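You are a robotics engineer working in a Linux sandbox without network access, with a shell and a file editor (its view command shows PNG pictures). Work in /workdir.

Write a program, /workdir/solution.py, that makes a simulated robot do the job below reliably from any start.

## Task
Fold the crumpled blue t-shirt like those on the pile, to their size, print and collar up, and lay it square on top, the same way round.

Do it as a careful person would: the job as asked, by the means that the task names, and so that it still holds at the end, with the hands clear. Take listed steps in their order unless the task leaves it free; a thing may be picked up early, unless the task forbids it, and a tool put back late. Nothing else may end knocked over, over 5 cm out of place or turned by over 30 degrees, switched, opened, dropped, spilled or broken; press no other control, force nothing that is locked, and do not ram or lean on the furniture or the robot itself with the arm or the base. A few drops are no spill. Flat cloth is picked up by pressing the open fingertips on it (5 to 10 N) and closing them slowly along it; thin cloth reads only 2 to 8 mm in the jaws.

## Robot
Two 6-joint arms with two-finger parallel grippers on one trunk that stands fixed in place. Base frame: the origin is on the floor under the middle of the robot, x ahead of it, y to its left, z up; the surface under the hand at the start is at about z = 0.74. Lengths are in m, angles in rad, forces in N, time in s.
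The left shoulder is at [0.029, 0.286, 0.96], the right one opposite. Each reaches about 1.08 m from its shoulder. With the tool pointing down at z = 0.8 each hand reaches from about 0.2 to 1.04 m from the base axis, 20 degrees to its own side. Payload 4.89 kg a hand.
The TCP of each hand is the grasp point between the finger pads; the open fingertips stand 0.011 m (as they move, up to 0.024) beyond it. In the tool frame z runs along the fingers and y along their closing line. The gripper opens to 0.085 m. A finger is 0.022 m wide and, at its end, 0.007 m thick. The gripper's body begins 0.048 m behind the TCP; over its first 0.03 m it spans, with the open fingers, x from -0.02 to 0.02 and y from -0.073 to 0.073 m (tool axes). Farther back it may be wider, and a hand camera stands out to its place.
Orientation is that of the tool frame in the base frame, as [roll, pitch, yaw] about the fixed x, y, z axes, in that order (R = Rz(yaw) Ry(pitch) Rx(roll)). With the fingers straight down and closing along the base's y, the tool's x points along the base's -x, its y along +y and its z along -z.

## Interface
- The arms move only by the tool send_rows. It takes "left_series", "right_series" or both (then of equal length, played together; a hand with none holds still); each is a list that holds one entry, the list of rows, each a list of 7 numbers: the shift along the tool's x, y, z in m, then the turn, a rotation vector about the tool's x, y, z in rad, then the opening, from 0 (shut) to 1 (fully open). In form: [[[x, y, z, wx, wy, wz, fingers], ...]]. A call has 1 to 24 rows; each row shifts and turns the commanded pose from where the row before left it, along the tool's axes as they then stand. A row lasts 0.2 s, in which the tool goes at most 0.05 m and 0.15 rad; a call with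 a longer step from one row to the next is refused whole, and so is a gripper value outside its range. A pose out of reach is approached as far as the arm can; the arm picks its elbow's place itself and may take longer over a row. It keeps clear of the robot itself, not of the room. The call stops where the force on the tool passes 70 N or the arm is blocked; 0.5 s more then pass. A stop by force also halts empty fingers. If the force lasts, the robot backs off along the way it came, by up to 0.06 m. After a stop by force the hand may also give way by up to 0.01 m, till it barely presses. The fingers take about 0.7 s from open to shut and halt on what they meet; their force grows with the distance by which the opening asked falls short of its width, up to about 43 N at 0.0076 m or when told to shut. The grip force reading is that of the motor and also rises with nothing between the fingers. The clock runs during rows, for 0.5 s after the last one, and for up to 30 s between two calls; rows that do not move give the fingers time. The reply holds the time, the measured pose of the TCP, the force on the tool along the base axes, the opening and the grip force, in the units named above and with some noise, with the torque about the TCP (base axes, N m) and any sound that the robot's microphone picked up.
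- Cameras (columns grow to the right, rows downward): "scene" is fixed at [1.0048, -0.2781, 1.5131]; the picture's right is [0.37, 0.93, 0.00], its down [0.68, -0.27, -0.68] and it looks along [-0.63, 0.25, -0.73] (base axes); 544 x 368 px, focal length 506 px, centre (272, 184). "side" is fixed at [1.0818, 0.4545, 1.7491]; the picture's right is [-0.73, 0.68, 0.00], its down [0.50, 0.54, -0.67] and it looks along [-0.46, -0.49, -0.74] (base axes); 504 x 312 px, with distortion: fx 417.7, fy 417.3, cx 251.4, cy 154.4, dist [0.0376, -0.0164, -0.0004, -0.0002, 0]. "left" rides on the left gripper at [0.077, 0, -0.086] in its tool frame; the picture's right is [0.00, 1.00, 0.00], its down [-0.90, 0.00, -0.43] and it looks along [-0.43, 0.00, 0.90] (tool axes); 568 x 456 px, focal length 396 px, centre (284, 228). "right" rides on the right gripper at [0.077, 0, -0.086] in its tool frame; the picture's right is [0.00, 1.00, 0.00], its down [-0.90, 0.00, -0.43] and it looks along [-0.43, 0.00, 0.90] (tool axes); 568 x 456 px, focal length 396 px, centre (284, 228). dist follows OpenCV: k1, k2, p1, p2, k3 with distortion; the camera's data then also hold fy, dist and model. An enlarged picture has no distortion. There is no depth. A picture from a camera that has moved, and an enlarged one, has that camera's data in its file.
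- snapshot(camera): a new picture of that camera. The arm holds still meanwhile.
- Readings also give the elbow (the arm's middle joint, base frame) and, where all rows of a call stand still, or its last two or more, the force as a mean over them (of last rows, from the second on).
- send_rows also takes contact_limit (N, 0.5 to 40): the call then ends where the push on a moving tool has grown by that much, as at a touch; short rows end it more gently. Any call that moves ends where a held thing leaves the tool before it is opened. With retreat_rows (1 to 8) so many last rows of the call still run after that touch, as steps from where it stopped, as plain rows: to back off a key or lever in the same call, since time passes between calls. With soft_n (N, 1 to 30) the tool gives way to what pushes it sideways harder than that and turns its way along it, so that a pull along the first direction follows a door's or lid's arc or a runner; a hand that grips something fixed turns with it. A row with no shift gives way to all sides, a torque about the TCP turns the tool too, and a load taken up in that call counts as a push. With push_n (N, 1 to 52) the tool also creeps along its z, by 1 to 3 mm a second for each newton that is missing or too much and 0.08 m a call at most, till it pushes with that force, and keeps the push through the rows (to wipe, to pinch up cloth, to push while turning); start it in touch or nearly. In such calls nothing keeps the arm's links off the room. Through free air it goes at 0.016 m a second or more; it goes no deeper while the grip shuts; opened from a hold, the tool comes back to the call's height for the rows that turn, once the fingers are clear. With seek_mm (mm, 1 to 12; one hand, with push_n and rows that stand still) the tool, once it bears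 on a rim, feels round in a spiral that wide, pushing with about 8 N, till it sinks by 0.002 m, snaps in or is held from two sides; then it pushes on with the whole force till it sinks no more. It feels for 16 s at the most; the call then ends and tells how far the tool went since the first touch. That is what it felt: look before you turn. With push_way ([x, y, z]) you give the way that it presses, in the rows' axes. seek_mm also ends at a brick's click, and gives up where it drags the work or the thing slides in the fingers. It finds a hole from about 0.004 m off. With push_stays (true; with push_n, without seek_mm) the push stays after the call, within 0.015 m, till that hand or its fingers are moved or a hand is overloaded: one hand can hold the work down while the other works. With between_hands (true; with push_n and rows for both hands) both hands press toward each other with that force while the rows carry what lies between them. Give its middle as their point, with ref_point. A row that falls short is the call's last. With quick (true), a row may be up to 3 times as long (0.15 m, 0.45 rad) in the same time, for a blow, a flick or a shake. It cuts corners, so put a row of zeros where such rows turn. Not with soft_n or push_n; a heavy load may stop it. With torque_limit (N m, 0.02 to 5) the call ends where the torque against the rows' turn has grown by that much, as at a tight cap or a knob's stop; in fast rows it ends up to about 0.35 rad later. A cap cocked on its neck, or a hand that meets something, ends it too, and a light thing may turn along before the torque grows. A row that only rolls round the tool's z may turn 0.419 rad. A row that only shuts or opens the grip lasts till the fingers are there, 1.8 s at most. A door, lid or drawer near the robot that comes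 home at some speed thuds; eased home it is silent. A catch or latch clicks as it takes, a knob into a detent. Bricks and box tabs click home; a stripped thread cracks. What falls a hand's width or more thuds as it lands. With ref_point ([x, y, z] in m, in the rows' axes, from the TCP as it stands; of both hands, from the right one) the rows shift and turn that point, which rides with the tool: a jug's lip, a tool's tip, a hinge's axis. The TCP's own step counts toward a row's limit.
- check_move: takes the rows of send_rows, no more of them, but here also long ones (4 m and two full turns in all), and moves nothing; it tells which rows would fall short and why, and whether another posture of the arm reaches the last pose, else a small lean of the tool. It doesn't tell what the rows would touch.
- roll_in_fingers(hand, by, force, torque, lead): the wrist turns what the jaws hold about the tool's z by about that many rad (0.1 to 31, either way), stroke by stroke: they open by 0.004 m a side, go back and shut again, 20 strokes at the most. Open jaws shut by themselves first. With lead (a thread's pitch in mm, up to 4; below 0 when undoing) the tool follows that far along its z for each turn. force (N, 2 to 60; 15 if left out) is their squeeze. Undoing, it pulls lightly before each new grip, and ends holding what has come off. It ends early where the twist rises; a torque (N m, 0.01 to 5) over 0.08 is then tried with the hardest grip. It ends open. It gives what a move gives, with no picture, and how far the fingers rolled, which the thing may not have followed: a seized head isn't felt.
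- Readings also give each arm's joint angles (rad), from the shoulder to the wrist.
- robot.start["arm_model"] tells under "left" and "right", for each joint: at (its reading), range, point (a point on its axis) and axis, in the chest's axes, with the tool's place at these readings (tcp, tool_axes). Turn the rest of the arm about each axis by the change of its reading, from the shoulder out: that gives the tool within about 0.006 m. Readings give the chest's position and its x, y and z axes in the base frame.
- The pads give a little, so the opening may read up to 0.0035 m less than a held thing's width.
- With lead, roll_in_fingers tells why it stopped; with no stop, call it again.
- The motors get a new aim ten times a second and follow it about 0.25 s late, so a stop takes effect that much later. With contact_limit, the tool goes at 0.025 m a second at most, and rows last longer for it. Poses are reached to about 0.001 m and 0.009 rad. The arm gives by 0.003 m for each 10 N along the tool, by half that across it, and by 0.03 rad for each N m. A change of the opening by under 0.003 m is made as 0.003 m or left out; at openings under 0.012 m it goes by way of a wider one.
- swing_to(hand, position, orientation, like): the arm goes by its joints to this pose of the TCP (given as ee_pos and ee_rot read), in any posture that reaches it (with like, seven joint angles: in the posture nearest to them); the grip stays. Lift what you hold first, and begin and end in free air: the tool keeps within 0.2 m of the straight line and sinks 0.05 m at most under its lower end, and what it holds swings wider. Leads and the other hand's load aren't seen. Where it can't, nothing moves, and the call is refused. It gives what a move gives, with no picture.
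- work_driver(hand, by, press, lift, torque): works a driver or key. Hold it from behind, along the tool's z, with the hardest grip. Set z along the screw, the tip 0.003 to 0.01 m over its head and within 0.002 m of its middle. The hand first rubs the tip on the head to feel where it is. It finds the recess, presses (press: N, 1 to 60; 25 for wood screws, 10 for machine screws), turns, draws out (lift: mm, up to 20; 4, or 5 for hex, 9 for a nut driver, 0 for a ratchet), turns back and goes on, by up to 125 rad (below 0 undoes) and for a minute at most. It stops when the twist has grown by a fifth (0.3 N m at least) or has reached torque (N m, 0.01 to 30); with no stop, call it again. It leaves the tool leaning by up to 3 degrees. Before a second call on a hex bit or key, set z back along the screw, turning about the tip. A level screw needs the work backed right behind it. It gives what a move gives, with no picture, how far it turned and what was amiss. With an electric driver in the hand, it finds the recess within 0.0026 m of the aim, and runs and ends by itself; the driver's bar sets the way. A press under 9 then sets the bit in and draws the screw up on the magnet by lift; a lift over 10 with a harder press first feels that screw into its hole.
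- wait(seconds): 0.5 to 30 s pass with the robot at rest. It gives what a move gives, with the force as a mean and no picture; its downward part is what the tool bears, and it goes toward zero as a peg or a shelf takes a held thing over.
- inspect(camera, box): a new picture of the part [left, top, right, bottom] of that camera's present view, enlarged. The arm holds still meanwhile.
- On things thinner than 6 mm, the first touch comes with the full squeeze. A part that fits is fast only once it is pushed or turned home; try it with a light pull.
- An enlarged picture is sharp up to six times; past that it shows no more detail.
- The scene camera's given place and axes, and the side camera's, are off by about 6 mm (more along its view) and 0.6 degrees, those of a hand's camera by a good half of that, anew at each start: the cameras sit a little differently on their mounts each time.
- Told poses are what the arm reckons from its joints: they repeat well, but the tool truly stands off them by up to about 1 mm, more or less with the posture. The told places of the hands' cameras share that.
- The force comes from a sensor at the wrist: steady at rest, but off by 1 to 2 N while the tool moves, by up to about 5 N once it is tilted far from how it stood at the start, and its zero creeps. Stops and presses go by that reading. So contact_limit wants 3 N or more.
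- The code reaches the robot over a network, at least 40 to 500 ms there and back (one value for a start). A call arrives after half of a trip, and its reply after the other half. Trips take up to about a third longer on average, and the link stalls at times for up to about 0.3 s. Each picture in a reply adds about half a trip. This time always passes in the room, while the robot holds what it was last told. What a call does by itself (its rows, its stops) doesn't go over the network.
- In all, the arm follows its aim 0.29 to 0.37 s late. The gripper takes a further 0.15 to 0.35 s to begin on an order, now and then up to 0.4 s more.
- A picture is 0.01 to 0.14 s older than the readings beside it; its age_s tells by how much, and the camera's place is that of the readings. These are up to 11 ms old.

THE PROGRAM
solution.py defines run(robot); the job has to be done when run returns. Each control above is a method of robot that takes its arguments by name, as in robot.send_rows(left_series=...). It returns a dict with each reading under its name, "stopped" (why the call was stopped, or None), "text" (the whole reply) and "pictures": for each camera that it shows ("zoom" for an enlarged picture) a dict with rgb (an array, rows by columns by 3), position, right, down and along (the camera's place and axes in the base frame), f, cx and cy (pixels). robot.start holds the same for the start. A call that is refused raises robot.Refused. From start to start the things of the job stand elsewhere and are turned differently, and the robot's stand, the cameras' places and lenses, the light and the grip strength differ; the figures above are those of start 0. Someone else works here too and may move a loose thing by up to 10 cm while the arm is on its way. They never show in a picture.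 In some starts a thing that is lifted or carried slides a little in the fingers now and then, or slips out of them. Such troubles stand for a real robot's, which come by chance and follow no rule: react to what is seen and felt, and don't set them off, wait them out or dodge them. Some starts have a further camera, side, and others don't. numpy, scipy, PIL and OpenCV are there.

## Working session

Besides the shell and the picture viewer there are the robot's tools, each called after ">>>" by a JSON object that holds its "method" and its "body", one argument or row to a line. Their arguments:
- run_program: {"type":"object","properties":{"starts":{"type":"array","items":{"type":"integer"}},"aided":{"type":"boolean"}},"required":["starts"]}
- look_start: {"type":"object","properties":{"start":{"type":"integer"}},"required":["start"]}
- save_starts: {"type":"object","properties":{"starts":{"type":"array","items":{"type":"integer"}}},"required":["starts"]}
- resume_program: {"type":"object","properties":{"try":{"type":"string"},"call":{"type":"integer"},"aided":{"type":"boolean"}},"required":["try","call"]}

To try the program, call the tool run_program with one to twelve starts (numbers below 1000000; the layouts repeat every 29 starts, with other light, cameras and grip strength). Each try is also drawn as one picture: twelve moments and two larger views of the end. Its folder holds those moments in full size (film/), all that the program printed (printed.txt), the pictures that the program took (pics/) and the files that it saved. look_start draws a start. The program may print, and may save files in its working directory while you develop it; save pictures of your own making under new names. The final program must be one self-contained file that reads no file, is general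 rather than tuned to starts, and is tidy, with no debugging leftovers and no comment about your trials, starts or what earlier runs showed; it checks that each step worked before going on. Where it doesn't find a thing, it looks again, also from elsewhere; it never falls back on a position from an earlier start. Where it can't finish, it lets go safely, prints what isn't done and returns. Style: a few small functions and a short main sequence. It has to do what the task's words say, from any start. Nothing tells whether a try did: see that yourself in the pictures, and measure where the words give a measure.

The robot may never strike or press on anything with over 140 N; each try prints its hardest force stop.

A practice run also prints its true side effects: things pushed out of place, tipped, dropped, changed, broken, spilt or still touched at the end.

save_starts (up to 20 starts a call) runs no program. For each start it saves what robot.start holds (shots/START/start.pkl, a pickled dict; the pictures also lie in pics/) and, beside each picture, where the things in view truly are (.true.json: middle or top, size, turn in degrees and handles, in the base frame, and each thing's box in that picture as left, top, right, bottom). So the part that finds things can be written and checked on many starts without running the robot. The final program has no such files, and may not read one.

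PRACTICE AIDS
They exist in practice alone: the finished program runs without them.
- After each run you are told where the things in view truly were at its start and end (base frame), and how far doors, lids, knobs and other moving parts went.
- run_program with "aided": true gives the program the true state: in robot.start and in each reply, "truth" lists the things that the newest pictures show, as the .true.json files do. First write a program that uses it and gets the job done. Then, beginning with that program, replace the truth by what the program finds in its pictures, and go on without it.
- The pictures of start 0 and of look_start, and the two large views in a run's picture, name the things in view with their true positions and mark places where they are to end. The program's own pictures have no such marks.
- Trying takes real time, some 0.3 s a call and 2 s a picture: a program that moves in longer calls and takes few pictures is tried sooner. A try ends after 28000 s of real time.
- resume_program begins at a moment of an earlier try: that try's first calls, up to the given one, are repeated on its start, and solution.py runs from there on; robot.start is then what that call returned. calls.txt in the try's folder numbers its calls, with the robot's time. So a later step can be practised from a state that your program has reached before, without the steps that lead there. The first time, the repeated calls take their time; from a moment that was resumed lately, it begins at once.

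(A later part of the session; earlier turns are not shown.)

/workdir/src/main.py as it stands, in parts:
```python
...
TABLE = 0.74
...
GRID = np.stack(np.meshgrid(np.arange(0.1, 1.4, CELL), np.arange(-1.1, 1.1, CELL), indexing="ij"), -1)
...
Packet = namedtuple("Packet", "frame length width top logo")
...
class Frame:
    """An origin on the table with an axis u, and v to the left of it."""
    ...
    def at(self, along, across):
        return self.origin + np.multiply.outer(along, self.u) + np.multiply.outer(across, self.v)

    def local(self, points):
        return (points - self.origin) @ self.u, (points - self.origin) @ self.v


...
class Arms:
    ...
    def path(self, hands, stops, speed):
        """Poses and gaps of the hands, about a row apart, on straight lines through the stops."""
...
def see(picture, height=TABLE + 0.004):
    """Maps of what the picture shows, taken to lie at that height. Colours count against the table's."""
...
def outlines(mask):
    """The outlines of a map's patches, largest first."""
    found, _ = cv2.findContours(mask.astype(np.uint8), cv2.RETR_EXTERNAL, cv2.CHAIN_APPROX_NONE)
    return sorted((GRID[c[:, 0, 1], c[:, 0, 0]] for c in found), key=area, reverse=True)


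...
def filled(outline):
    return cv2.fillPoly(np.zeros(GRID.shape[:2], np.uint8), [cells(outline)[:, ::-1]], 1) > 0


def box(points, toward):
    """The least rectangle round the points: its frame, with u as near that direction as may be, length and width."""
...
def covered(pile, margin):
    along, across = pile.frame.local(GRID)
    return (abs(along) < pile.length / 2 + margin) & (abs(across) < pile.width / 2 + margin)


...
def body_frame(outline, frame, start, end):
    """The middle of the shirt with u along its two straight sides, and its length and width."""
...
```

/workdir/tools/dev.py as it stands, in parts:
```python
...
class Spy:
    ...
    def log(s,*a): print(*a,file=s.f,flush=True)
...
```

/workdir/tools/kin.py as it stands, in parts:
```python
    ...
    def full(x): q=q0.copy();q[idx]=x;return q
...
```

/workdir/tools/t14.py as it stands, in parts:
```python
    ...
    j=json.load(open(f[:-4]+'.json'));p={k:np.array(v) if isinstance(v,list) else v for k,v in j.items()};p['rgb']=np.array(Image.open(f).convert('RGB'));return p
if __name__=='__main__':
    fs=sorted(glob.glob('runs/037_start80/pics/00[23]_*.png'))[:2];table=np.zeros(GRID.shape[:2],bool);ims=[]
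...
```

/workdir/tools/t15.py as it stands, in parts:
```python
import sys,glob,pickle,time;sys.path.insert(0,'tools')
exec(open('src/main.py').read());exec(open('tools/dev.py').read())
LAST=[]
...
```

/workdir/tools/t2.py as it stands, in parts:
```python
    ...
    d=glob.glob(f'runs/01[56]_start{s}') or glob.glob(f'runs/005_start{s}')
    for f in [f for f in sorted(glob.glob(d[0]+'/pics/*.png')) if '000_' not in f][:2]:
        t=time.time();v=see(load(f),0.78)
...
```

```bash
cd /workdir && ls runs/044_start151/pics | tail -12; ls runs/044_start151/pics | wc -l; ls runs/037_start78/pics | tail -5; cat runs/037_start78/pics/$(ls runs/037_start78/pics | tail -2 | head -1); tail -20 runs/037_start78/log.txt | cut -c1-150; cat tools/t16.py
```

```text
415_right.json
415_right.png
420_right.json
420_right.png
422_right.json
422_right.png
424_right.json
424_right.png
432_right.json
432_right.png
439_right.json
439_right.png
158
132_right.png
134_right.json
134_right.png
143_right.json
143_right.png
{"position": [0.4458, -0.279, 1.3084], "right": [0.0014, 1.0, -0.0023], "down": [0.9016, -0.0002, 0.4326], "along": [0.4326, -0.0027, -0.9016], "f": 396.0, "cx": 284.0, "cy": 228.0, "age_s": 0.087}>> packet 0.243 0.193 0.203 0.917
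>> neat [0.002, 0.002, -0.002, 0.001] 0.869 0.831 51.06 [-0.028, 0.006]
>> stand [0.0, 0.0]
#104 t=216.7 real=1/1144 send_rows [1]   L [0.4501, 0.6455, 1.0742] F[-0.1, 0.1, -0.1] gap 0.0276 0.2 | R [0.678, 0.1074, 1.1447] F[-0.2, -0.8, -0.6] 
#105 t=None real=1/1145 snapshot  {'camera': 'right'}  
      note taken
>> body 0.193 0.222 0.958 5.646
>> packet 0.244 0.193 0.203 0.912
>> neat [0.002, 0.002, -0.002, 0.0] 0.867 0.818 50.84 [-0.029, 0.006]
#106 t=221.4 real=11/1156 send_rows [18]   L [0.6979, 0.2046, 0.7778] F[0.1, -0.3, 0.1] gap 0.0512 0.1 | R [0.7067, 0.0561, 0.7772] F[-0.4, -0.4, 0.2]
#107 t=224.9 real=165/1321 send_rows [9] {'push_n': 7}  L [0.7272, 0.2063, 0.77] F[-2.2, -0.4, 8.4] gap 0.0065 37.7 | R [0.7361, 0.0583, 0.7715] F[1.2
>> gaps [6.5, 7.6]
#108 t=231.4 real=150/1471 send_rows [24]   L [0.7884, -0.1407, 1.064] F[0.4, 0.5, -1.5] gap 0.0065 37.9 | R [0.7936, -0.2931, 1.0624] F[0.3, 0.0, -0.
#109 t=233.1 real=17/1489 send_rows [4]   L [0.7829, -0.198, 1.064] F[0.7, 0.5, -1.3] gap 0.0065 37.6 | R [0.7885, -0.3523, 1.0622] F[-0.1, 1.1, -0.7]
#110 t=238.0 real=49/1538 send_rows [16]   L [0.5631, -0.204, 0.8298] F[0.4, -0.4, 0.4] gap 0.0065 38.1 | R [0.5632, -0.3548, 0.8289] F[0.5, 0.3, 0.0]
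#111 t=239.5 real=11/1549 send_rows [1]   L [0.563, -0.2042, 0.8291] F[0.1, -0.1, 0.0] gap 0.0343 0.1 | R [0.5632, -0.3548, 0.8288] F[0.1, 0.0, -0.2] 
#112 t=243.5 real=9/1559 send_rows [16]   L [0.45, 0.35, 1.0757] F[0.1, 0.1, 0.1] gap 0.0343 0.0 | R [0.5235, -0.2797, 1.2232] F[0.2, 0.2, -0.3] gap 0
#113 t=None real=6/1565 snapshot  {'camera': 'right'}  
      note taken
>> neat [0.003, -0.002, 0.004, -0.001] 0.902 0.83 52.2 [-0.027, 0.005]
import sys,glob,cv2,numpy as np
def prof(f):
    im=cv2.imread(f).astype(float)+4
    red=(im[...,2]>250)&(im[...,1]<10)
    im=cv2.inpaint(np.clip(im,0,255).astype(np.uint8),red.astype(np.uint8),1,cv2.INPAINT_TELEA).astype(float)
    w=np.log(im[...,2]/im[...,0]);w-=np.median(w[:12])
    m=((w<-0.5)&(im[...,0]>45)).astype(np.uint8)
    c=max(cv2.findContours(m,cv2.RETR_EXTERNAL,cv2.CHAIN_APPROX_NONE)[0],key=cv2.contourArea)
    m=cv2.drawContours(m*0,[c],0,1,-1)
    pts=np.argwhere(cv2.Canny(red.astype(np.uint8)*255,1,2)>0)[:,::-1].astype(np.float32)
    ctr,_,a=cv2.minAreaRect(pts);a=(a+45)%90-45
    m=cv2.warpAffine(m*255,cv2.getRotationMatrix2D(ctr,a,1),m.shape[::-1])>127
    out=[]
    for k in range(4):
        r=np.rot90(m,k);cols=np.where(r.sum(0)>60)[0];e=r[:,cols].argmax(0)
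        out.append((int(np.percentile(e,50)-e.min()),int(np.percentile(e,25)-e.min())))
    return out
for d in sorted(sum((glob.glob(f'runs/{b}_*') for b in sys.argv[1:]),[])):
    F=sorted(glob.glob(d+'/d*_final.png'));P=sorted(glob.glob(d+'/d*_packet.png'))
    if F: print(d,'packet',prof(P[-1]),'final',prof(F[-1]))
```

```bash
cd /workdir && cat > tools/t23.py <<'E'
import sys,glob,re,json,os,cv2,numpy as np
from PIL import Image
src=''.join(l for l in open('src/main.py') if '#dev' not in l);exec(src)
def load(f):
    d=json.load(open(f[:-3]+'json'));d={k:np.array(v) if isinstance(v,list) else v for k,v in d.items()};d['rgb']=np.array(Image.open(f).convert('RGB'));return d
def cases(d):
    pics=sorted(p for p in glob.glob(d+'/pics/*.png') if not os.path.basename(p).startswith('000'))
    k=-1;pile=None;last=None
    for l in open(d+'/log.txt'):
        if re.match(r'#\d+ .* snapshot',l): k+=1;last='final'
        if l.startswith('>> pile'):
            v=[float(x) for x in re.findall(r'-?\d+\.?\d*(?:e-?\d+)?',l)]
            pile=Packet(Frame(v[:2],np.array([np.cos(np.radians(v[2])),np.sin(np.radians(v[2]))])),v[3],v[4],v[5],None)
        if l.startswith('>> packet'): last='packet'
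        if l.startswith('>> neat') and k<len(pics): yield last,pics[k],pile,l.strip()
def sticks(outline,frame):
    along,across=frame.local(GRID[filled(outline)])
    return np.array([[v.max()-np.percentile(v,q) for v in (-along,along,-across,across)] for q in (98,95)])
def sticks2(outline,frame):
    "protrusion beyond the 25th percentile & median of edge"
    along,across=frame.local(outline);out=[]
    for v,w in ((-along,across),(along,across),(-across,along),(across,along)):
        lo,hi=np.percentile(w,[0,100]);e=np.array([v[abs(w-t)<0.002].max() for t in np.arange(lo+0.015,hi-0.015,0.002)])
        out.append((v.max()-np.median(e),v.max()-np.percentile(e,75)))
    return np.array(out).T
if __name__=='__main__':
  ims=[]
  for d in sorted(sum((glob.glob(f'runs/{b}_*') for b in sys.argv[1:]),[])):
    for kind,f,pile,l in cases(d):
        if kind!='final': continue
        p=load(f);view=see(p,pile.top+0.02);o=outlines(view.cloth&covered(pile,0.2))[0]
        s=sticks(o,pile.frame);s2=sticks2(o,pile.frame)
        print(f[5:].replace('/pics',''),(s[0]*1000).round().astype(int),(s2[0]*1000).round().astype(int),(s2[1]*1000).round().astype(int),l[7:])
        # aligned picture
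        a,c=np.mgrid[0.16:-0.16:-0.001,0.15:-0.15:-0.001];pts=pile.frame.at(a,c)
        ray=np.dstack([pts,np.full(a.shape,pile.top+0.02)])-p['position'];dep=ray@p['along']
        im=cv2.remap(p['rgb'],(p['cx']+p['f']*(ray@p['right'])/dep).astype(np.float32),(p['cy']+p['f']*(ray@p['down'])/dep).astype(np.float32),cv2.INTER_CUBIC)
        im=np.clip(im[...,::-1]*(190/np.percentile(im,90)),0,255).astype(np.uint8).copy()
        cv2.putText(im,d[5:].replace('start','')+' '+os.path.basename(f)[:3]+' %d'%(s2[0].max()*1000),(3,14),0,0.5,(0,0,255),1);ims.append(im)
  while len(ims)%6: ims.append(ims[0]*0)
  for j in range(0,len(ims),24): cv2.imwrite('view/%s.png'%'abcdef'[j//24],np.vstack([np.hstack(ims[i:i+6]) for i in range(j,min(j+24,len(ims)),6)]))
E
python tools/t23.py 037 038 044
```

```text
037_start78/143_right.png [10 12 10  8] [4 8 6 6] [2 5 6 4]  [0.003, -0.002, 0.004, -0.001] 0.902 0.83 52.2 [-0.027, 0.005]
037_start79/143_right.png [10 14  6  6] [ 4 12  2  4] [2 6 2 2]  [0.004, 0.004, 0.004, -0.003] 0.904 0.873 53.72 [-0.036, -0.004]
037_start81/136_right.png [11 16 12  7] [ 5 12  9  3] [4 9 4 3]  [0.005, 0.013, 0.014, -0.004] 0.866 0.837 51.38 [-0.025, -0.003]
037_start82/138_right.png [10 16 14  8] [ 4 12 10  6] [ 0 10  8  0]  [0.002, 0.006, 0.016, 0.004] 0.874 0.906 51.04 [-0.035, 0.002]
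037_start83/127_right.png [10 17  8 10] [ 5 12  5  7] [2 9 3 4]  [0.003, 0.011, -0.001, 0.006] 0.88 0.877 51.82 [-0.029, -0.008]
037_start84/137_right.png [10 14  8 13] [5 9 4 9] [3 8 1 6]  [0.005, 0.014, 0.003, 0.004] 0.889 0.889 48.56 [-0.032, 0.001]
037_start85/138_right.png [10 13  8  6] [5 9 5 2] [3 6 2 1]  [0.005, 0.003, 0.003, -0.002] 0.897 0.905 54.78 [-0.029, 0.002]
037_start86/127_right.png [11 14  9  6] [ 5 10  6  2] [3 7 2 1]  [0.004, 0.008, 0.005, -0.003] 0.885 0.895 50.76 [-0.036, -0.002]
037_start87/143_right.png [11 14 13  8] [ 6 11 11  4] [2 6 5 3]  [0.003, 0.008, 0.011, 0.003] 0.876 0.845 52.24 [-0.03, 0.001]
037_start88/150_right.png [ 9  9 14 16] [ 5  6 12 15] [4 3 9 6]  [0.005, -0.006, 0.021, 0.015] 0.851 0.802 41.96 [-0.041, -0.01]
037_start89/141_right.png [10  8  6  8] [4 4 4 4] [2 2 2 2]  [0.004, 0.007, 0.002, -0.003] 0.914 0.886 47.54 [-0.03, -0.003]
038_start117/279_right.png [12 11 10  6] [8 7 7 2] [6 5 3 1]  [0.005, 0.003, 0.007, -0.003] 0.892 0.886 55.0 [-0.034, 0.002]
038_start124/159_right.png [12 12  9  8] [8 9 6 5] [5 4 3 3]  [0.005, 0.007, 0.006, 0.001] 0.899 0.856 56.44 [-0.015, 0.001]
038_start130/150_right.png [ 8 14  9  7] [ 4 11  6  3] [2 4 4 1]  [0.005, 0.005, 0.006, -0.003] 0.892 0.887 53.76 [-0.038, -0.006]
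038_start146/177_right.png [ 9 18 11 12] [ 4 16  6  8] [ 3 12  4  6]  [0.004, 0.014, 0.018, 0.018] 0.872 0.913 53.08 [-0.037, 0.003]
038_start90/124_right.png [10 23  9  9] [ 5 21  5  5] [ 2 18  3  4]  [0.004, 0.02, 0.003, 0.0] 0.854 0.875 50.54 [-0.041, -0.003]
038_start92/151_right.png [12 13 13 10] [ 7  9 10  6] [4 5 6 5]  [0.004, 0.008, 0.016, -0.001] 0.866 0.895 55.36 [-0.022, 0.001]
038_start93/135_right.png [ 8 11  9  9] [4 7 4 4] [2 4 2 1]  [-0.001, 0.013, 0.011, 0.006] 0.904 0.933 54.14 [-0.045, -0.004]
038_start95/152_right.png [11 22  8  7] [ 6 18  4  3] [ 5 15  2  1]  [-0.002, 0.019, 0.003, 0.002] 0.879 0.875 56.8 [-0.028, 0.004]
044_start147/124_right.png [10 16 12  8] [ 4 12 10  4] [2 8 6 2]  [0.004, 0.013, 0.005, -0.001] 0.859 0.902 53.86 [-0.031, 0.001]
044_start147/298_right.png [10 10 10  6] [4 6 6 4] [2 4 3 2]  [0.004, 0.013, 0.005, 0.001] 0.903 0.894 52.64 [-0.031, 0.001]
044_start148/142_right.png [11 17 10 15] [ 5 13  4 12] [ 2  9  3 11]  [0.004, 0.017, 0.011, 0.009] 0.851 0.896 50.34 [-0.042, -0.004]
044_start148/408_right.png [10 13  9 10] [5 9 4 8] [3 7 2 4]  [0.004, 0.004, 0.009, -0.002] 0.871 0.899 53.92 [-0.033, -0.006]
044_start149/365_right.png [ 9 16  8  8] [ 5 14  3  4] [3 7 2 3]  [0.005, 0.006, 0.004, -0.003] 0.878 0.82 48.6 [-0.03, 0.01]
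044_start150/152_right.png [14 11 10 13] [ 8  8  7 11] [6 3 3 5]  [0.004, 0.009, 0.01, 0.006] 0.856 0.881 50.42 [-0.033, -0.004]
044_start150/320_right.png [13 10 12 11] [8 6 9 8] [7 4 4 3]  [0.004, 0.013, 0.013, 0.008] 0.871 0.919 54.16 [-0.039, 0.002]
044_start151/151_right.png [11 13  9 13] [ 7 10  4  9] [4 3 3 5]  [0.003, 0.008, 0.009, 0.004] 0.863 0.882 49.38 [-0.041, 0.002]
044_start151/432_right.png [13 19 11  9] [ 9 19  5  4] [ 4 11  4  3]  [0.003, 0.02, 0.008, 0.006] 0.845 0.864 52.36 [-0.042, 0.013]
044_start153/162_right.png [ 9 18 13 12] [ 4 17  8 10] [ 3 10  6  4]  [0.004, 0.012, 0.009, 0.015] 0.849 0.925 53.84 [-0.043, 0.005]
044_start153/469_right.png [11 12 13  7] [6 8 9 3] [4 4 7 2]  [0.004, 0.004, 0.016, 0.003] 0.882 0.932 52.6 [-0.039, 0.004]
044_start154/288_right.png [11 16 10  9] [ 6 15  6  6] [3 6 5 3]  [0.004, 0.013, -0.001, 0.004] 0.864 0.877 52.56 [-0.037, 0.01]
044_start155/360_right.png [10 15  8  7] [5 9 5 3] [2 6 3 1]  [0.003, 0.009, 0.001, 0.001] 0.891 0.862 53.66 [-0.035, 0.007]
044_start156/420_right.png [10  9 13 11] [ 6  5 10  7] [2 2 5 5]  [0.003, -0.003, 0.01, 0.011] 0.875 0.845 46.14 [-0.027, 0.012]
044_start159/422_right.png [10 19 14  8] [ 5 17 11  4] [ 2 11  8  2]  [0.004, 0.022, 0.012, 0.003] 0.842 0.875 48.06 [-0.035, 0.007]
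```

View /workdir/view/a.png

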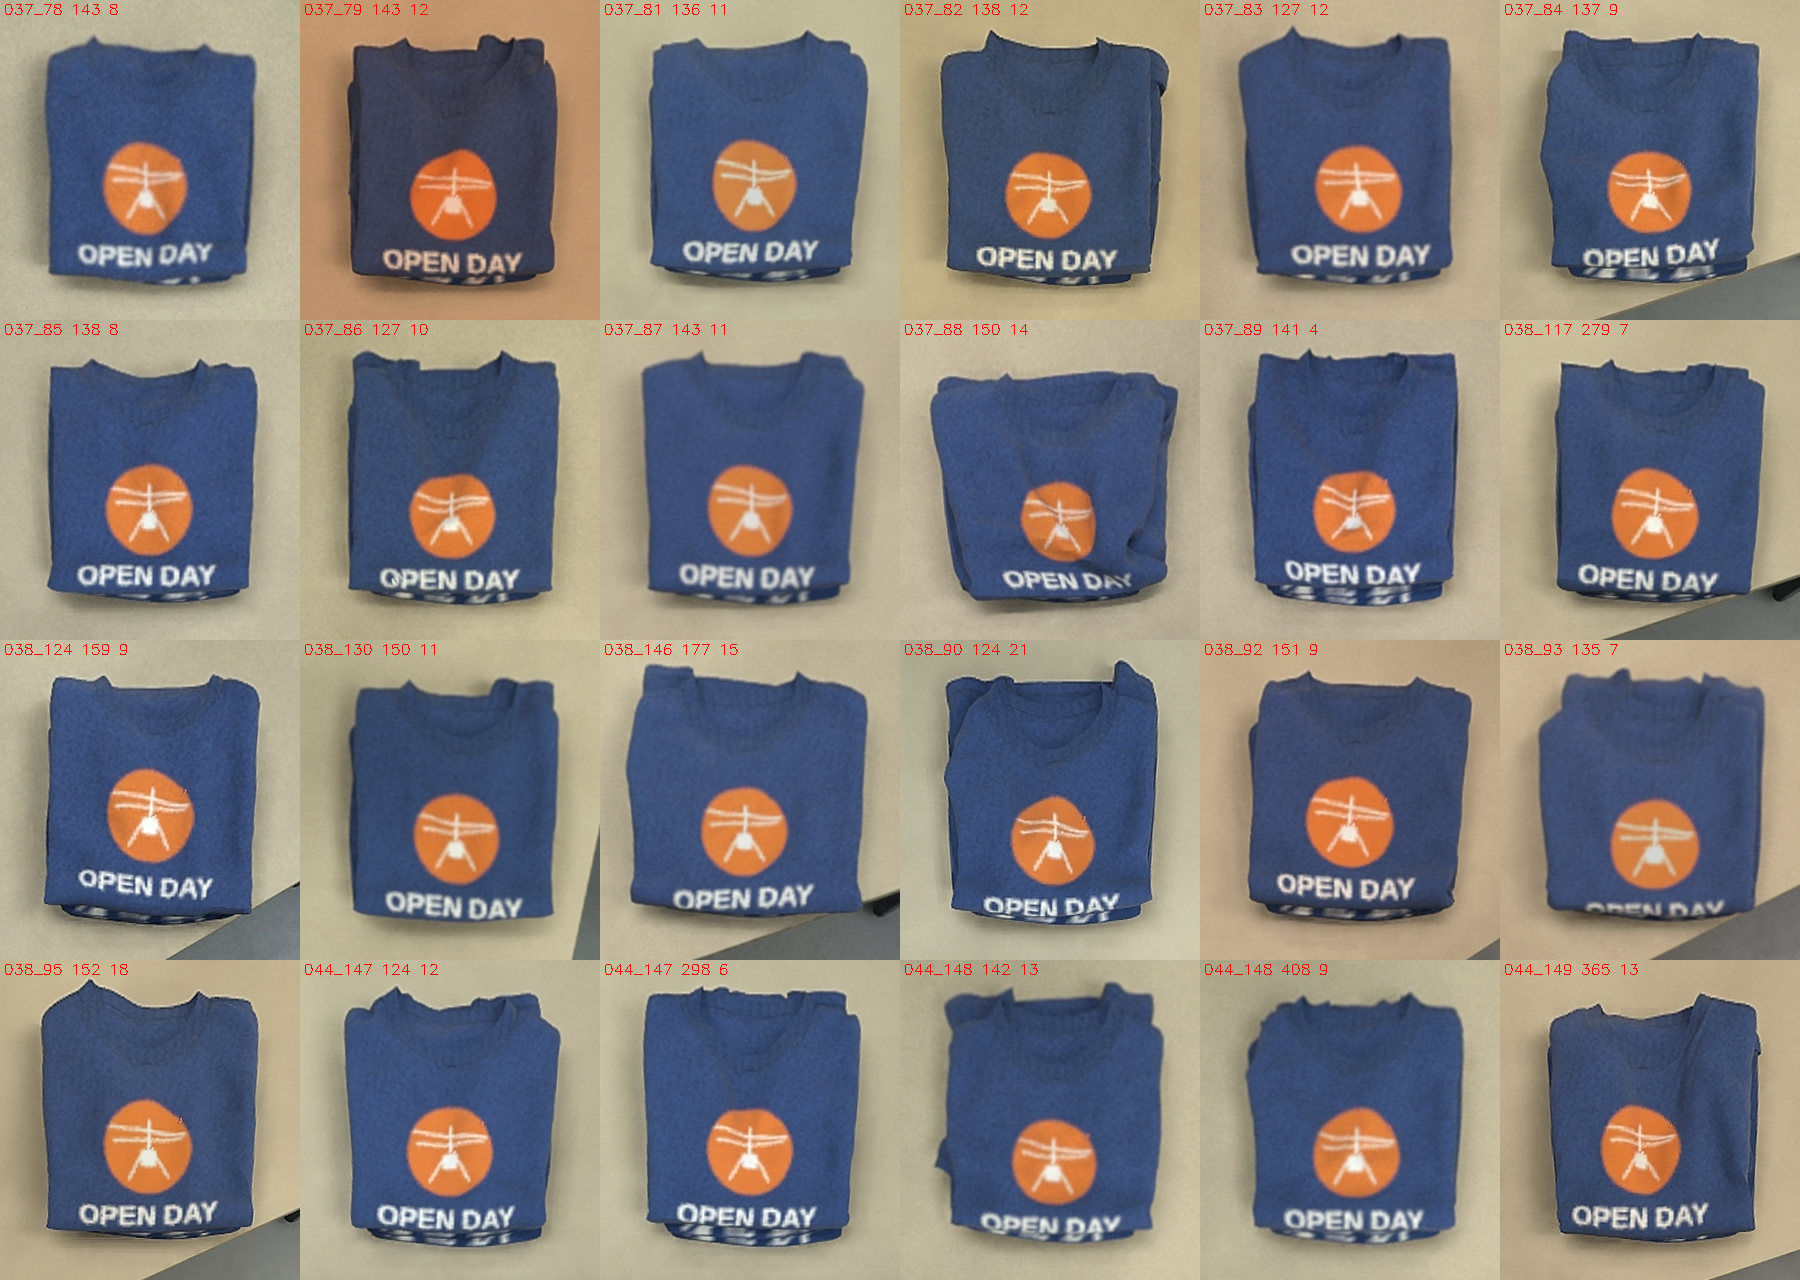

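View /workdir/view/b.png

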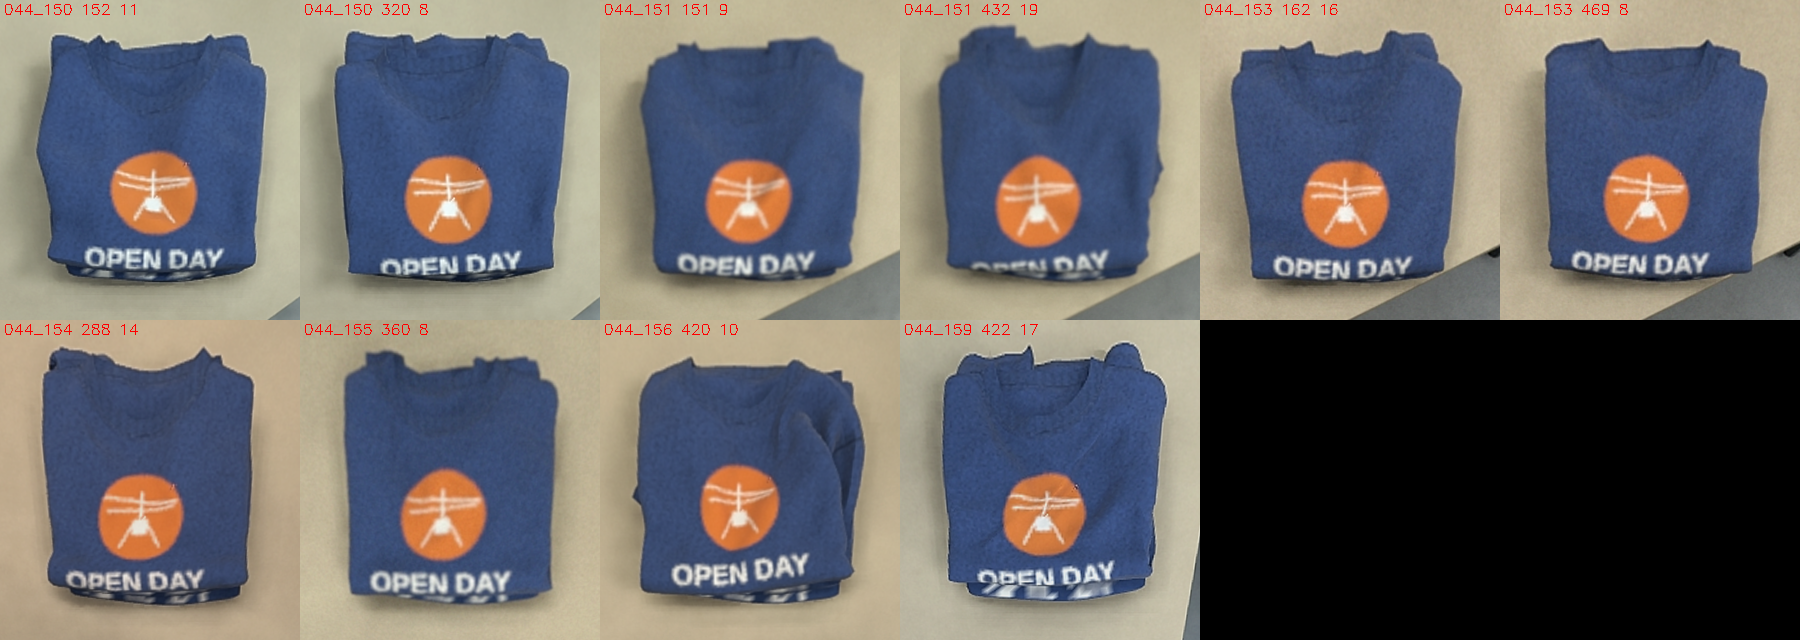

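```bash
cd /workdir && diff <(sed -n '/^# -* folding/,/^def plan_stand/p' src/main_037.py) <(sed -n '/^# -* folding/,/^def plan_stand/p' src/main.py); diff <(sed -n '/^def carry/,/^def find_stack/p' src/main_037.py) <(sed -n '/^def carry/,/^def find_stack/p' src/main.py); cat tools/t18.py; python tools/t18.py 037 038 044 2>&1 | tail -70
```

```text
4a5
>     """The sleeve ends a little toward the collar: a taut side edge leaves the hem's corner lying flat."""
8c9
<     end = crease.at(along, SIDE[hand] * 0.008 - across)
---
>     end = crease.at(along - 0.015, SIDE[hand] * 0.008 - across)
36c37
<         crease = Frame(frame.at(0, SIDE[hand] * (desk.pile.width / 2 - 0.004)), frame.u)
---
>         crease = Frame(frame.at(0, SIDE[hand] * (desk.pile.width / 2 - 0.002)), frame.u)
50c51
<     ends = {h: strip.at(0.004 - along, SIDE[h] * 0.075) for h in HANDS}
---
>     ends = {h: strip.at(0.002 - along, SIDE[h] * 0.075) for h in HANDS}
52c53
<     require(length > 0.46 and abs(strip.local(collar.origin)[1]) < 0.014 and width > desk.pile.width - 0.022
---
>     require(length > 0.46 and abs(strip.local(collar.origin)[1]) < 0.014 and width > desk.pile.width - 0.023
86c87,88
<     return np.all(abs(edges) < [0.018, 0.024, 0.018, 0.018]) and fill > 0.84 and roundness > 0.8 and abs(logo[1]) < 0.016 < -logo[0]
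---
>     return (np.all(abs(edges) < [0.018, 0.024, 0.018, 0.018]) and fill > 0.84 and roundness > 0.8
>             and logo[0] < -0.008 and abs(logo[1]) < 0.016)
import glob,re,sys,numpy as np
for d in sorted(sum((glob.glob(f'runs/{b}_*') for b in sys.argv[1:]),[]),key=lambda d:(int(d.split('start')[1])%29,d)):
    L=open(d+'/log.txt').read().split('\n');s=int(d.split('start')[1])
    for i,l in enumerate(L):
        if l.startswith('>> flat at'):
            a,b=[np.array(eval(x)) for x in re.findall(r'\[.*?\]',l)];v=(a-b)/np.linalg.norm(a-b);u=np.array([v[1],-v[0]]);o=(a+b)/2-0.23*u
            out=[];last=None;first=True
            for m in L[i+1:]:
                if m.startswith('#') and 'push_n' in m: last=m
                if m.startswith('>> gaps') and first:
                    p=np.array(eval(re.search(r'[LR] (\[.*?\])',last).group(1)));out.append('pick %.3f gap %s'%((p[:2]-o)@v,m.split()[2]));first=False
                if m.startswith('>> hem out'): out.append('OUT %.3f'%float(m.split()[3]))
                if m.startswith('>> catch'): out.append('catch '+m.split()[2])
                if m.startswith('>> hem out'): first=None
                elif first is None and (m.startswith('>> gaps') or m.startswith('>> catch')): first=True
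                if m.startswith('>> strip'): out.append('| '+' '.join(m.split()[3:5]));break
                if 'SETBACK' in m: break
            print('L%02d %s'%(s%29,d[5:]),o.round(2),' '.join(out))
L00 037_start87 [0.69 0.11] pick -0.237 gap [2.5] OUT 0.067 pick 0.165 gap [5.5] OUT 0.070 | 0.197 0.204
L01 037_start88 [0.79 0.15] pick -0.236 gap [2.3] OUT 0.048 catch 3.5 pick 0.208 gap [4.1] OUT 0.060 | 0.2 0.218
L01 038_start117 [0.79 0.01] pick -0.205 gap [2.4] OUT 0.066 pick 0.201 gap [2.4] OUT 0.035 catch 3.6 | 0.215 0.23
L01 038_start117 [0.79 0.01] pick -0.230 gap [3.2] OUT 0.066 pick 0.187 gap [4.4] OUT 0.066 | 0.186 0.196
L01 038_start146 [0.79 0.01] pick -0.238 gap [2.5] OUT 0.070 pick 0.213 gap [2.5] OUT 0.032 catch 4.7 | 0.215 0.227
L02 037_start89 [0.62 0.14] pick -0.179 gap [3.5] OUT 0.072 pick 0.170 gap [3.5] OUT 0.076 | 0.195 0.203
L02 044_start147 [0.61 0.14] pick -0.202 gap [3.6] OUT 0.055 pick 0.184 gap [2.7] OUT 0.060 | 0.194 0.205
L02 044_start147 [0.61 0.13] pick -0.176 gap [3.6] OUT 0.066 pick 0.177 gap [3.6] OUT 0.058 | 0.195 0.203
L03 038_start90 [0.67 0.22] pick -0.209 gap [2.4] OUT 0.050 catch 3.3 pick 0.180 gap [2.9] OUT 0.069 | 0.201 0.21
L03 044_start148 [0.68 0.21] pick -0.238 gap [2.9] OUT 0.048 catch 3.5 pick 0.153 gap [4.8] OUT 0.076 | 0.198 0.21
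L03 044_start148 [0.68 0.22] pick -0.237 gap [2.4] OUT 0.063 pick 0.191 gap [4.0] OUT 0.069 | 0.197 0.207
L04 044_start149 [0.69 0.03] pick -0.219 gap [3.3] OUT 0.057 pick 0.211 gap [2.4] OUT 0.028 catch 4.4 | 0.207 0.216
L04 044_start149 [0.7  0.02] pick -0.192 gap [4.4] OUT 0.067 pick 0.190 gap [3.3] OUT 0.055 | 0.196 0.21
L05 038_start92 [0.75 0.11] pick -0.213 gap [4.8] OUT 0.063 pick 0.187 gap [2.9] OUT 0.063 | 0.201 0.208
L05 044_start150 [0.75 0.13] pick -0.239 gap [2.4] OUT 0.062 pick 0.165 gap [4.3] OUT 0.070 | 0.208 0.217
L05 044_start150 [0.75 0.12] pick -0.227 gap [1.9] OUT 0.063 pick 0.176 gap [7.7] OUT 0.076 | 0.208 0.216
L06 038_start93 [0.79 0.02] pick -0.237 gap [2.9] OUT 0.066 pick 0.230 gap [2.3] OUT 0.046 catch 4.8 | 0.203 0.21
L06 044_start151 [0.79 0.01] pick -0.228 gap [3.3] OUT 0.059 pick 0.184 gap [7.3] OUT 0.059 | 0.203 0.213
L06 044_start151 [ 0.78 -0.01] pick -0.182 gap [2.4] OUT 0.050 catch 2.9 pick 0.179 gap [3.5] OUT 0.082 | 0.21 0.223
L06 044_start151 [ 0.8  -0.02] pick -0.167 gap [4.4] OUT 0.046 catch 5.3 pick 0.216 gap [4.0] OUT 0.057 | 0.201 0.217
L07 044_start152 [0.68 0.04] pick -0.230 gap [2.0] OUT 0.064 pick 0.227 gap [2.3] OUT 0.059 | 0.202 0.208
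L07 044_start152 [0.68 0.03] pick -0.239 gap [2.3] OUT 0.063 pick 0.169 gap [3.2] OUT 0.076 | 0.209 0.226
L08 038_start124 [ 0.79 -0.  ] pick -0.235 gap [2.9] OUT 0.057 pick 0.206 gap [3.6] OUT 0.064 | 0.199 0.209
L08 038_start95 [0.78 0.11] pick -0.209 gap [4.6] OUT 0.058 pick 0.227 gap [4.2] OUT 0.018 catch 6.8 | 0.196 0.201
L08 044_start153 [0.78 0.01] pick -0.237 gap [2.3] OUT 0.062 pick 0.195 gap [3.2] OUT 0.062 | 0.199 0.212
L08 044_start153 [ 0.79 -0.01] pick -0.161 gap [6.0] OUT 0.070 pick 0.189 gap [5.2] OUT 0.063 | 0.193 0.202
L08 044_start153 [0.79 0.  ] pick -0.231 gap [2.9] OUT 0.054 pick 0.204 gap [3.2] OUT 0.056 | 0.194 0.203
L09 044_start154 [0.74 0.01] pick -0.183 gap [4.8] OUT 0.062 pick 0.231 gap [3.2] OUT 0.057 | 0.197 0.205
L09 044_start154 [ 0.74 -0.01] pick -0.177 gap [3.6] OUT 0.063 pick 0.230 gap [2.8] OUT 0.070 | 0.193 0.205
L10 044_start155 [0.67 0.1 ] pick -0.180 gap [4.7] OUT 0.062 pick 0.164 gap [4.7] OUT 0.073 | 0.198 0.207
L10 044_start155 [0.66 0.08] pick -0.189 gap [3.5] OUT 0.068 pick 0.181 gap [4.7] OUT 0.059 | 0.2 0.206
L11 044_start156 [0.7  0.08] pick -0.194 gap [2.2] OUT 0.071 pick 0.228 gap [2.5] OUT 0.063 | 0.207 0.214
L11 044_start156 [0.7 0.1] pick -0.181 gap [4.0] OUT 0.069 pick 0.198 gap [2.2] OUT 0.055 | 0.207 0.218
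L12 044_start157 [0.63 0.15] pick -0.207 gap [4.3] OUT 0.056 pick 0.157 gap [5.6] OUT 0.066 | 0.198 0.204
L12 044_start157 [0.62 0.13] pick -0.170 gap [3.2] OUT 0.051 pick 0.151 gap [3.6] OUT 0.072 | 0.223 0.233
L12 044_start157 [0.63 0.12] pick -0.159 gap [3.2] OUT 0.065 pick 0.157 gap [4.0] OUT 0.069 | 0.226 0.236
L14 038_start101 [0.69 0.09] pick -0.199 gap [2.8] OUT 0.041 catch 6.0 pick 0.170 gap [3.6] OUT 0.025 catch 4.8 | 0.221 0.234
L14 038_start130 [0.69 0.11] pick -0.234 gap [2.7] OUT 0.062 pick 0.163 gap [5.7] OUT 0.070 | 0.191 0.204
L14 044_start159 [0.69 0.12] pick -0.234 gap [2.7] OUT 0.044 catch 3.9 pick 0.168 gap [2.7] OUT 0.068 | 0.211 0.222
L14 044_start159 [0.7  0.12] pick -0.229 gap [2.4] OUT 0.043 catch 3.3 pick 0.171 gap [3.9] OUT 0.071 | 0.201 0.208
L15 038_start102 [0.66 0.21] pick -0.205 gap [2.5] OUT 0.064 pick 0.165 gap [3.6] OUT 0.075 | 0.197 0.207
L20 037_start78 [0.69 0.13] pick -0.182 gap [3.6] OUT 0.069 pick 0.176 gap [6.0] OUT 0.069 | 0.194 0.202
L21 037_start79 [0.62 0.11] pick -0.195 gap [3.6] OUT 0.060 pick 0.171 gap [3.6] OUT 0.066 | 0.19 0.2
L22 038_start109 [ 0.66 -0.22] pick -0.167 gap [4.3] OUT 0.067 pick 0.194 gap [3.7] OUT 0.071 | 0.185 0.198
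L22 038_start138 [ 0.65 -0.18] pick -0.178 gap [5.2] OUT 0.049 catch 4.1 pick 0.159 gap [3.7] OUT 0.087 | 0.201 0.219
L23 037_start81 [0.74 0.01] pick -0.231 gap [3.2] OUT 0.059 pick 0.168 gap [5.3] OUT 0.066 | 0.197 0.21
L24 037_start82 [0.62 0.14] pick -0.186 gap [3.5] OUT 0.068 pick 0.188 gap [3.3] OUT 0.064 | 0.194 0.214
L25 037_start83 [0.62 0.08] pick -0.194 gap [3.6] OUT 0.063 pick 0.169 gap [3.9] OUT 0.064 | 0.19 0.204
L26 037_start84 [0.79 0.02] pick -0.236 gap [1.9] OUT 0.065 pick 0.171 gap [3.5] OUT 0.070 | 0.197 0.204
L27 037_start85 [0.67 0.01] pick -0.192 gap [3.3] OUT 0.071 pick 0.164 gap [6.9] OUT 0.067 | 0.193 0.208
L28 037_start86 [0.65 0.2 ] pick -0.205 gap [2.3] OUT 0.069 pick 0.162 gap [4.0] OUT 0.069 | 0.199 0.206
```

```bash
cd /workdir && cat > tools/t24.py <<'E'
import sys;A=sys.argv[1:]
exec(open('tools/t23.py').read().split("if __name__")[0])
def ortho(p,frame,z):
    a,c=np.mgrid[0.16:-0.16:-0.001,0.15:-0.15:-0.001];pts=frame.at(a,c)
    ray=np.dstack([pts,np.full(a.shape,z)])-p['position'];dep=ray@p['along']
    im=cv2.remap(p['rgb'],(p['cx']+p['f']*(ray@p['right'])/dep).astype(np.float32),(p['cy']+p['f']*(ray@p['down'])/dep).astype(np.float32),cv2.INTER_CUBIC)
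    return np.clip(im[...,::-1]*(190/np.percentile(im,90)),0,255).astype(np.uint8).copy()
ims=[]
for d in sorted(sum((glob.glob(f'runs/{b}_*') for b in A),[])):
    C=list(cases(d))
    for i,(kind,f,pile,l) in enumerate(C):
        if kind=='packet' and i+1<len(C) and C[i+1][0]=='packet' and C[i+1][1][-13:-10]<'%03d'%(int(f[-13:-10].strip('/') or 0)+15): continue
        p=load(f)
        if kind=='final':
            z=pile.top+0.02;view=see(p,z);o=outlines(view.cloth&covered(pile,0.2))[0];frame=pile.frame
        else:
            z=TABLE+0.012;view=see(p,z);o=outlines(view.cloth&~covered(pile,0.012))[0]
            frame=body_frame(o,box(o,np.array([1,0]))[0],-0.085,0.07)[0];al=frame.local(o)[0];frame=Frame(frame.at((al.min()+al.max())/2,0),frame.u)
        s=sticks(o,frame)
        print(f[5:].replace('/pics',''),kind,(s[0]*1000).round().astype(int),l[7:])
        if kind=='packet':
            im=ortho(p,frame,z);cv2.putText(im,d[5:].replace('start','')+' '+os.path.basename(f)[:3]+' %d'%(s[0].max()*1000),(3,14),0,0.5,(0,0,255),1);ims.append(im)
while len(ims)%6: ims.append(ims[0]*0)
for j in range(0,len(ims),24): cv2.imwrite('view/%s.png'%'abcdef'[j//24],np.vstack([np.hstack(ims[i:i+6]) for i in range(j,min(j+24,len(ims)),6)]))
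E
python tools/t24.py 037 038 044 2>&1 | cut -c1-150
```

```text
037_start78/134_right.png packet [ 7 21  7  9]  [0.002, 0.002, -0.002, 0.0] 0.867 0.818 50.84 [-0.029, 0.006]
037_start78/143_right.png final [10 12 10  8]  [0.003, -0.002, 0.004, -0.001] 0.902 0.83 52.2 [-0.027, 0.005]
037_start79/133_right.png packet [ 8 13 10  6]  [0.001, 0.001, 0.0, -0.003] 0.918 0.901 57.6 [-0.037, -0.001]
037_start79/143_right.png final [10 14  6  6]  [0.004, 0.004, 0.004, -0.003] 0.904 0.873 53.72 [-0.036, -0.004]
037_start81/127_right.png packet [10 17  6  7]  [0.006, 0.006, 0.001, 0.002] 0.889 0.84 49.22 [-0.037, -0.002]
037_start81/136_right.png final [11 16 12  7]  [0.005, 0.013, 0.014, -0.004] 0.866 0.837 51.38 [-0.025, -0.003]
037_start82/129_right.png packet [ 9 15  8  7]  [-0.0, -0.0, 0.006, 0.004] 0.885 0.914 51.68 [-0.038, 0.003]
037_start82/138_right.png final [10 16 14  8]  [0.002, 0.006, 0.016, 0.004] 0.874 0.906 51.04 [-0.035, 0.002]
037_start83/117_right.png packet [ 7 11  6  8]  [-0.002, -0.002, -0.002, -0.0] 0.915 0.82 51.06 [-0.036, -0.01]
037_start83/127_right.png final [10 17  8 10]  [0.003, 0.011, -0.001, 0.006] 0.88 0.877 51.82 [-0.029, -0.008]
037_start84/127_right.png packet [ 9 12  7  6]  [0.001, 0.001, -0.004, -0.005] 0.912 0.811 47.82 [-0.037, -0.003]
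037_start84/137_right.png final [10 14  8 13]  [0.005, 0.014, 0.003, 0.004] 0.889 0.889 48.56 [-0.032, 0.001]
037_start85/128_right.png packet [ 7 16  6  6]  [0.004, 0.004, -0.002, -0.001] 0.909 0.865 52.02 [-0.038, -0.0]
037_start85/138_right.png final [10 13  8  6]  [0.005, 0.003, 0.003, -0.002] 0.897 0.905 54.78 [-0.029, 0.002]
037_start86/117_right.png packet [ 7 10  8  8]  [-0.002, -0.002, -0.001, 0.001] 0.914 0.889 52.7 [-0.037, 0.002]
037_start86/127_right.png final [11 14  9  6]  [0.004, 0.008, 0.005, -0.003] 0.885 0.895 50.76 [-0.036, -0.002]
037_start87/134_right.png packet [ 8 11  7  6]  [-0.002, -0.002, -0.002, -0.002] 0.918 0.828 52.58 [-0.035, 0.002]
037_start87/143_right.png final [11 14 13  8]  [0.003, 0.008, 0.011, 0.003] 0.876 0.845 52.24 [-0.03, 0.001]
037_start88/141_right.png packet [ 8 18  9  9]  [0.004, 0.004, 0.008, 0.009] 0.874 0.803 54.36 [-0.028, 0.011]
037_start88/150_right.png final [ 9  9 14 16]  [0.005, -0.006, 0.021, 0.015] 0.851 0.802 41.96 [-0.041, -0.01]
037_start89/132_right.png packet [ 8 12  6  5]  [-0.0, -0.0, -0.004, -0.005] 0.923 0.888 52.8 [-0.037, 0.001]
037_start89/141_right.png final [10  8  6  8]  [0.004, 0.007, 0.002, -0.003] 0.914 0.886 47.54 [-0.03, -0.003]
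038_start102/138_right.png packet [ 7 16  8 21]  [0.0, 0.0, 0.004, 0.016] 0.839 0.803 51.14 [-0.035, -0.001]
038_start117/270_right.png packet [ 7 16  7 10]  [0.002, 0.002, -0.005, -0.003] 0.89 0.838 56.52 [-0.035, 0.008]
038_start117/279_right.png final [12 11 10  6]  [0.005, 0.003, 0.007, -0.003] 0.892 0.886 55.0 [-0.034, 0.002]
038_start124/149_right.png packet [ 6 15 10 10]  [-0.0, -0.0, 0.0, 0.001] 0.874 0.811 53.2 [-0.022, 0.003]
038_start124/159_right.png final [12 12  9  8]  [0.005, 0.007, 0.006, 0.001] 0.899 0.856 56.44 [-0.015, 0.001]
038_start130/141_right.png packet [ 7 16  8  7]  [0.007, 0.007, -0.0, -0.002] 0.901 0.81 52.28 [-0.042, -0.0]
038_start130/150_right.png final [ 8 14  9  7]  [0.005, 0.005, 0.006, -0.003] 0.892 0.887 53.76 [-0.038, -0.006]
038_start138/126_left.png packet [ 9 16 11 11]  [0.007, 0.007, 0.005, 0.005] 0.858 0.667 43.06 [-0.05, -0.011]
038_start146/168_right.png packet [ 7 17  9 10]  [0.004, 0.004, 0.012, 0.014] 0.871 0.877 54.18 [-0.04, 0.003]
038_start146/177_right.png final [ 9 18 11 12]  [0.004, 0.014, 0.018, 0.018] 0.872 0.913 53.08 [-0.037, 0.003]
038_start90/116_right.png packet [ 8 11  8  6]  [0.002, 0.002, 0.002, 0.0] 0.908 0.855 51.68 [-0.048, -0.002]
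038_start90/124_right.png final [10 23  9  9]  [0.004, 0.02, 0.003, 0.0] 0.854 0.875 50.54 [-0.041, -0.003]
038_start92/141_right.png packet [ 6 11  7  8]  [-0.003, -0.003, -0.001, -0.0] 0.917 0.85 53.62 [-0.027, 0.007]
038_start92/151_right.png final [12 13 13 10]  [0.004, 0.008, 0.016, -0.001] 0.866 0.895 55.36 [-0.022, 0.001]
038_start93/125_right.png packet [ 8 15 11 10]  [0.005, 0.005, 0.003, 0.002] 0.848 0.886 54.68 [-0.046, -0.001]
038_start93/135_right.png final [ 8 11  9  9]  [-0.001, 0.013, 0.011, 0.006] 0.904 0.933 54.14 [-0.045, -0.004]
038_start95/143_right.png packet [ 6 15  8  8]  [-0.001, -0.001, -0.002, -0.001] 0.898 0.858 56.54 [-0.029, 0.006]
038_start95/152_right.png final [11 22  8  7]  [-0.002, 0.019, 0.003, 0.002] 0.879 0.875 56.8 [-0.028, 0.004]
044_start147/114_right.png packet [ 8 10  7  9]  [-0.005, -0.005, -0.004, -0.002] 0.901 0.901 54.6 [-0.034, 0.003]
044_start147/124_right.png final [10 16 12  8]  [0.004, 0.013, 0.005, -0.001] 0.859 0.902 53.86 [-0.031, 0.001]
044_start147/289_right.png packet [7 9 5 6]  [-0.004, -0.004, -0.004, -0.003] 0.936 0.87 51.84 [-0.038, 0.001]
044_start147/298_right.png final [10 10 10  6]  [0.004, 0.013, 0.005, 0.001] 0.903 0.894 52.64 [-0.031, 0.001]
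044_start148/134_right.png packet [ 6 16  7 10]  [0.002, 0.002, 0.002, 0.004] 0.886 0.87 51.74 [-0.048, -0.001]
044_start148/142_right.png final [11 17 10 15]  [0.004, 0.017, 0.011, 0.009] 0.851 0.896 50.34 [-0.042, -0.004]
044_start148/401_right.png packet [ 8 11  7  7]  [-0.002, -0.002, -0.002, -0.002] 0.912 0.823 52.44 [-0.035, -0.001]
044_start148/408_right.png final [10 13  9 10]  [0.004, 0.004, 0.009, -0.002] 0.871 0.899 53.92 [-0.033, -0.006]
044_start149/115_right.png packet [ 8 12  9  8]  [0.003, 0.003, 0.007, 0.005] 0.913 0.873 56.28 [-0.05, -0.003]
044_start149/356_right.png packet [ 8 15  8 11]  [0.002, 0.002, 0.0, 0.002] 0.867 0.819 50.4 [-0.032, 0.013]
044_start149/365_right.png final [ 9 16  8  8]  [0.005, 0.006, 0.004, -0.003] 0.878 0.82 48.6 [-0.03, 0.01]
044_start150/142_right.png packet [ 9 10  5 11]  [-0.001, -0.001, 0.002, 0.008] 0.905 0.855 52.74 [-0.035, -0.002]
044_start150/152_right.png final [14 11 10 13]  [0.004, 0.009, 0.01, 0.006] 0.856 0.881 50.42 [-0.033, -0.004]
044_start150/311_right.png packet [ 7 10  5  5]  [0.003, 0.003, 0.001, 0.001] 0.939 0.898 55.36 [-0.042, 0.004]
044_start150/320_right.png final [13 10 12 11]  [0.004, 0.013, 0.013, 0.008] 0.871 0.919 54.16 [-0.039, 0.002]
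044_start151/141_right.png packet [ 8 10  8  6]  [0.001, 0.001, 0.004, 0.001] 0.911 0.884 50.12 [-0.039, 0.007]
044_start151/151_right.png final [11 13  9 13]  [0.003, 0.008, 0.009, 0.004] 0.863 0.882 49.38 [-0.041, 0.002]
044_start151/284_right.png packet [ 8 12  7 11]  [-0.001, -0.001, 0.005, 0.009] 0.913 0.848 47.08 [-0.038, 0.024]
044_start151/424_right.png packet [ 8 15  9  7]  [0.004, 0.004, 0.004, 0.001] 0.886 0.904 53.6 [-0.047, 0.009]
044_start151/432_right.png final [13 19 11  9]  [0.003, 0.02, 0.008, 0.006] 0.845 0.864 52.36 [-0.042, 0.013]
044_start152/222_right.png packet [10 19 12 20]  [0.009, 0.009, 0.02, 0.031] 0.812 0.724 40.72 [-0.04, -0.013]
044_start153/153_right.png packet [ 8 17  8  7]  [0.007, 0.007, 0.005, 0.003] 0.885 0.905 56.28 [-0.046, 0.006]
044_start153/162_right.png final [ 9 18 13 12]  [0.004, 0.012, 0.009, 0.015] 0.849 0.925 53.84 [-0.043, 0.005]
044_start153/320_right.png packet [ 7 10 12  8]  [0.001, 0.001, 0.005, -0.002] 0.905 0.8 52.48 [-0.041, 0.0]
044_start153/461_right.png packet [ 7 16  6  6]  [0.001, 0.001, 0.002, 0.001] 0.908 0.885 57.06 [-0.037, 0.008]
044_start153/469_right.png final [11 12 13  7]  [0.004, 0.004, 0.016, 0.003] 0.882 0.932 52.6 [-0.039, 0.004]
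044_start154/132_right.png packet [ 9 14  7  8]  [0.003, 0.003, 0.0, 0.001] 0.892 0.909 56.8 [-0.046, 0.003]
044_start154/279_right.png packet [ 7 13  6  6]  [-0.001, -0.001, -0.002, -0.003] 0.917 0.809 50.78 [-0.044, 0.006]
044_start154/288_right.png final [11 16 10  9]  [0.004, 0.013, -0.001, 0.004] 0.864 0.877 52.56 [-0.037, 0.01]
044_start155/115_right.png packet [6 8 6 6]  [0.001, 0.001, 0.002, 0.001] 0.946 0.836 51.1 [-0.048, -0.0]
044_start155/353_right.png packet [ 8 11  7  8]  [0.0, 0.0, -0.001, -0.0] 0.901 0.905 56.42 [-0.041, 0.005]
044_start155/360_right.png final [10 15  8  7]  [0.003, 0.009, 0.001, 0.001] 0.891 0.862 53.66 [-0.035, 0.007]
044_start156/132_right.png packet [ 8 14  6  6]  [0.0, 0.0, 0.003, 0.003] 0.916 0.885 54.4 [-0.044, 0.007]
044_start156/411_right.png packet [ 9 18 12 12]  [-0.002, -0.002, 0.01, 0.011] 0.851 0.81 43.58 [-0.03, 0.009]
044_start156/420_right.png final [10  9 13 11]  [0.003, -0.003, 0.01, 0.011] 0.875 0.845 46.14 [-0.027, 0.012]
044_start159/414_right.png packet [ 8 11  6  7]  [0.001, 0.001, 0.0, 0.001] 0.916 0.912 54.94 [-0.041, 0.003]
044_start159/422_right.png final [10 19 14  8]  [0.004, 0.022, 0.012, 0.003] 0.842 0.875 48.06 [-0.035, 0.007]
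```

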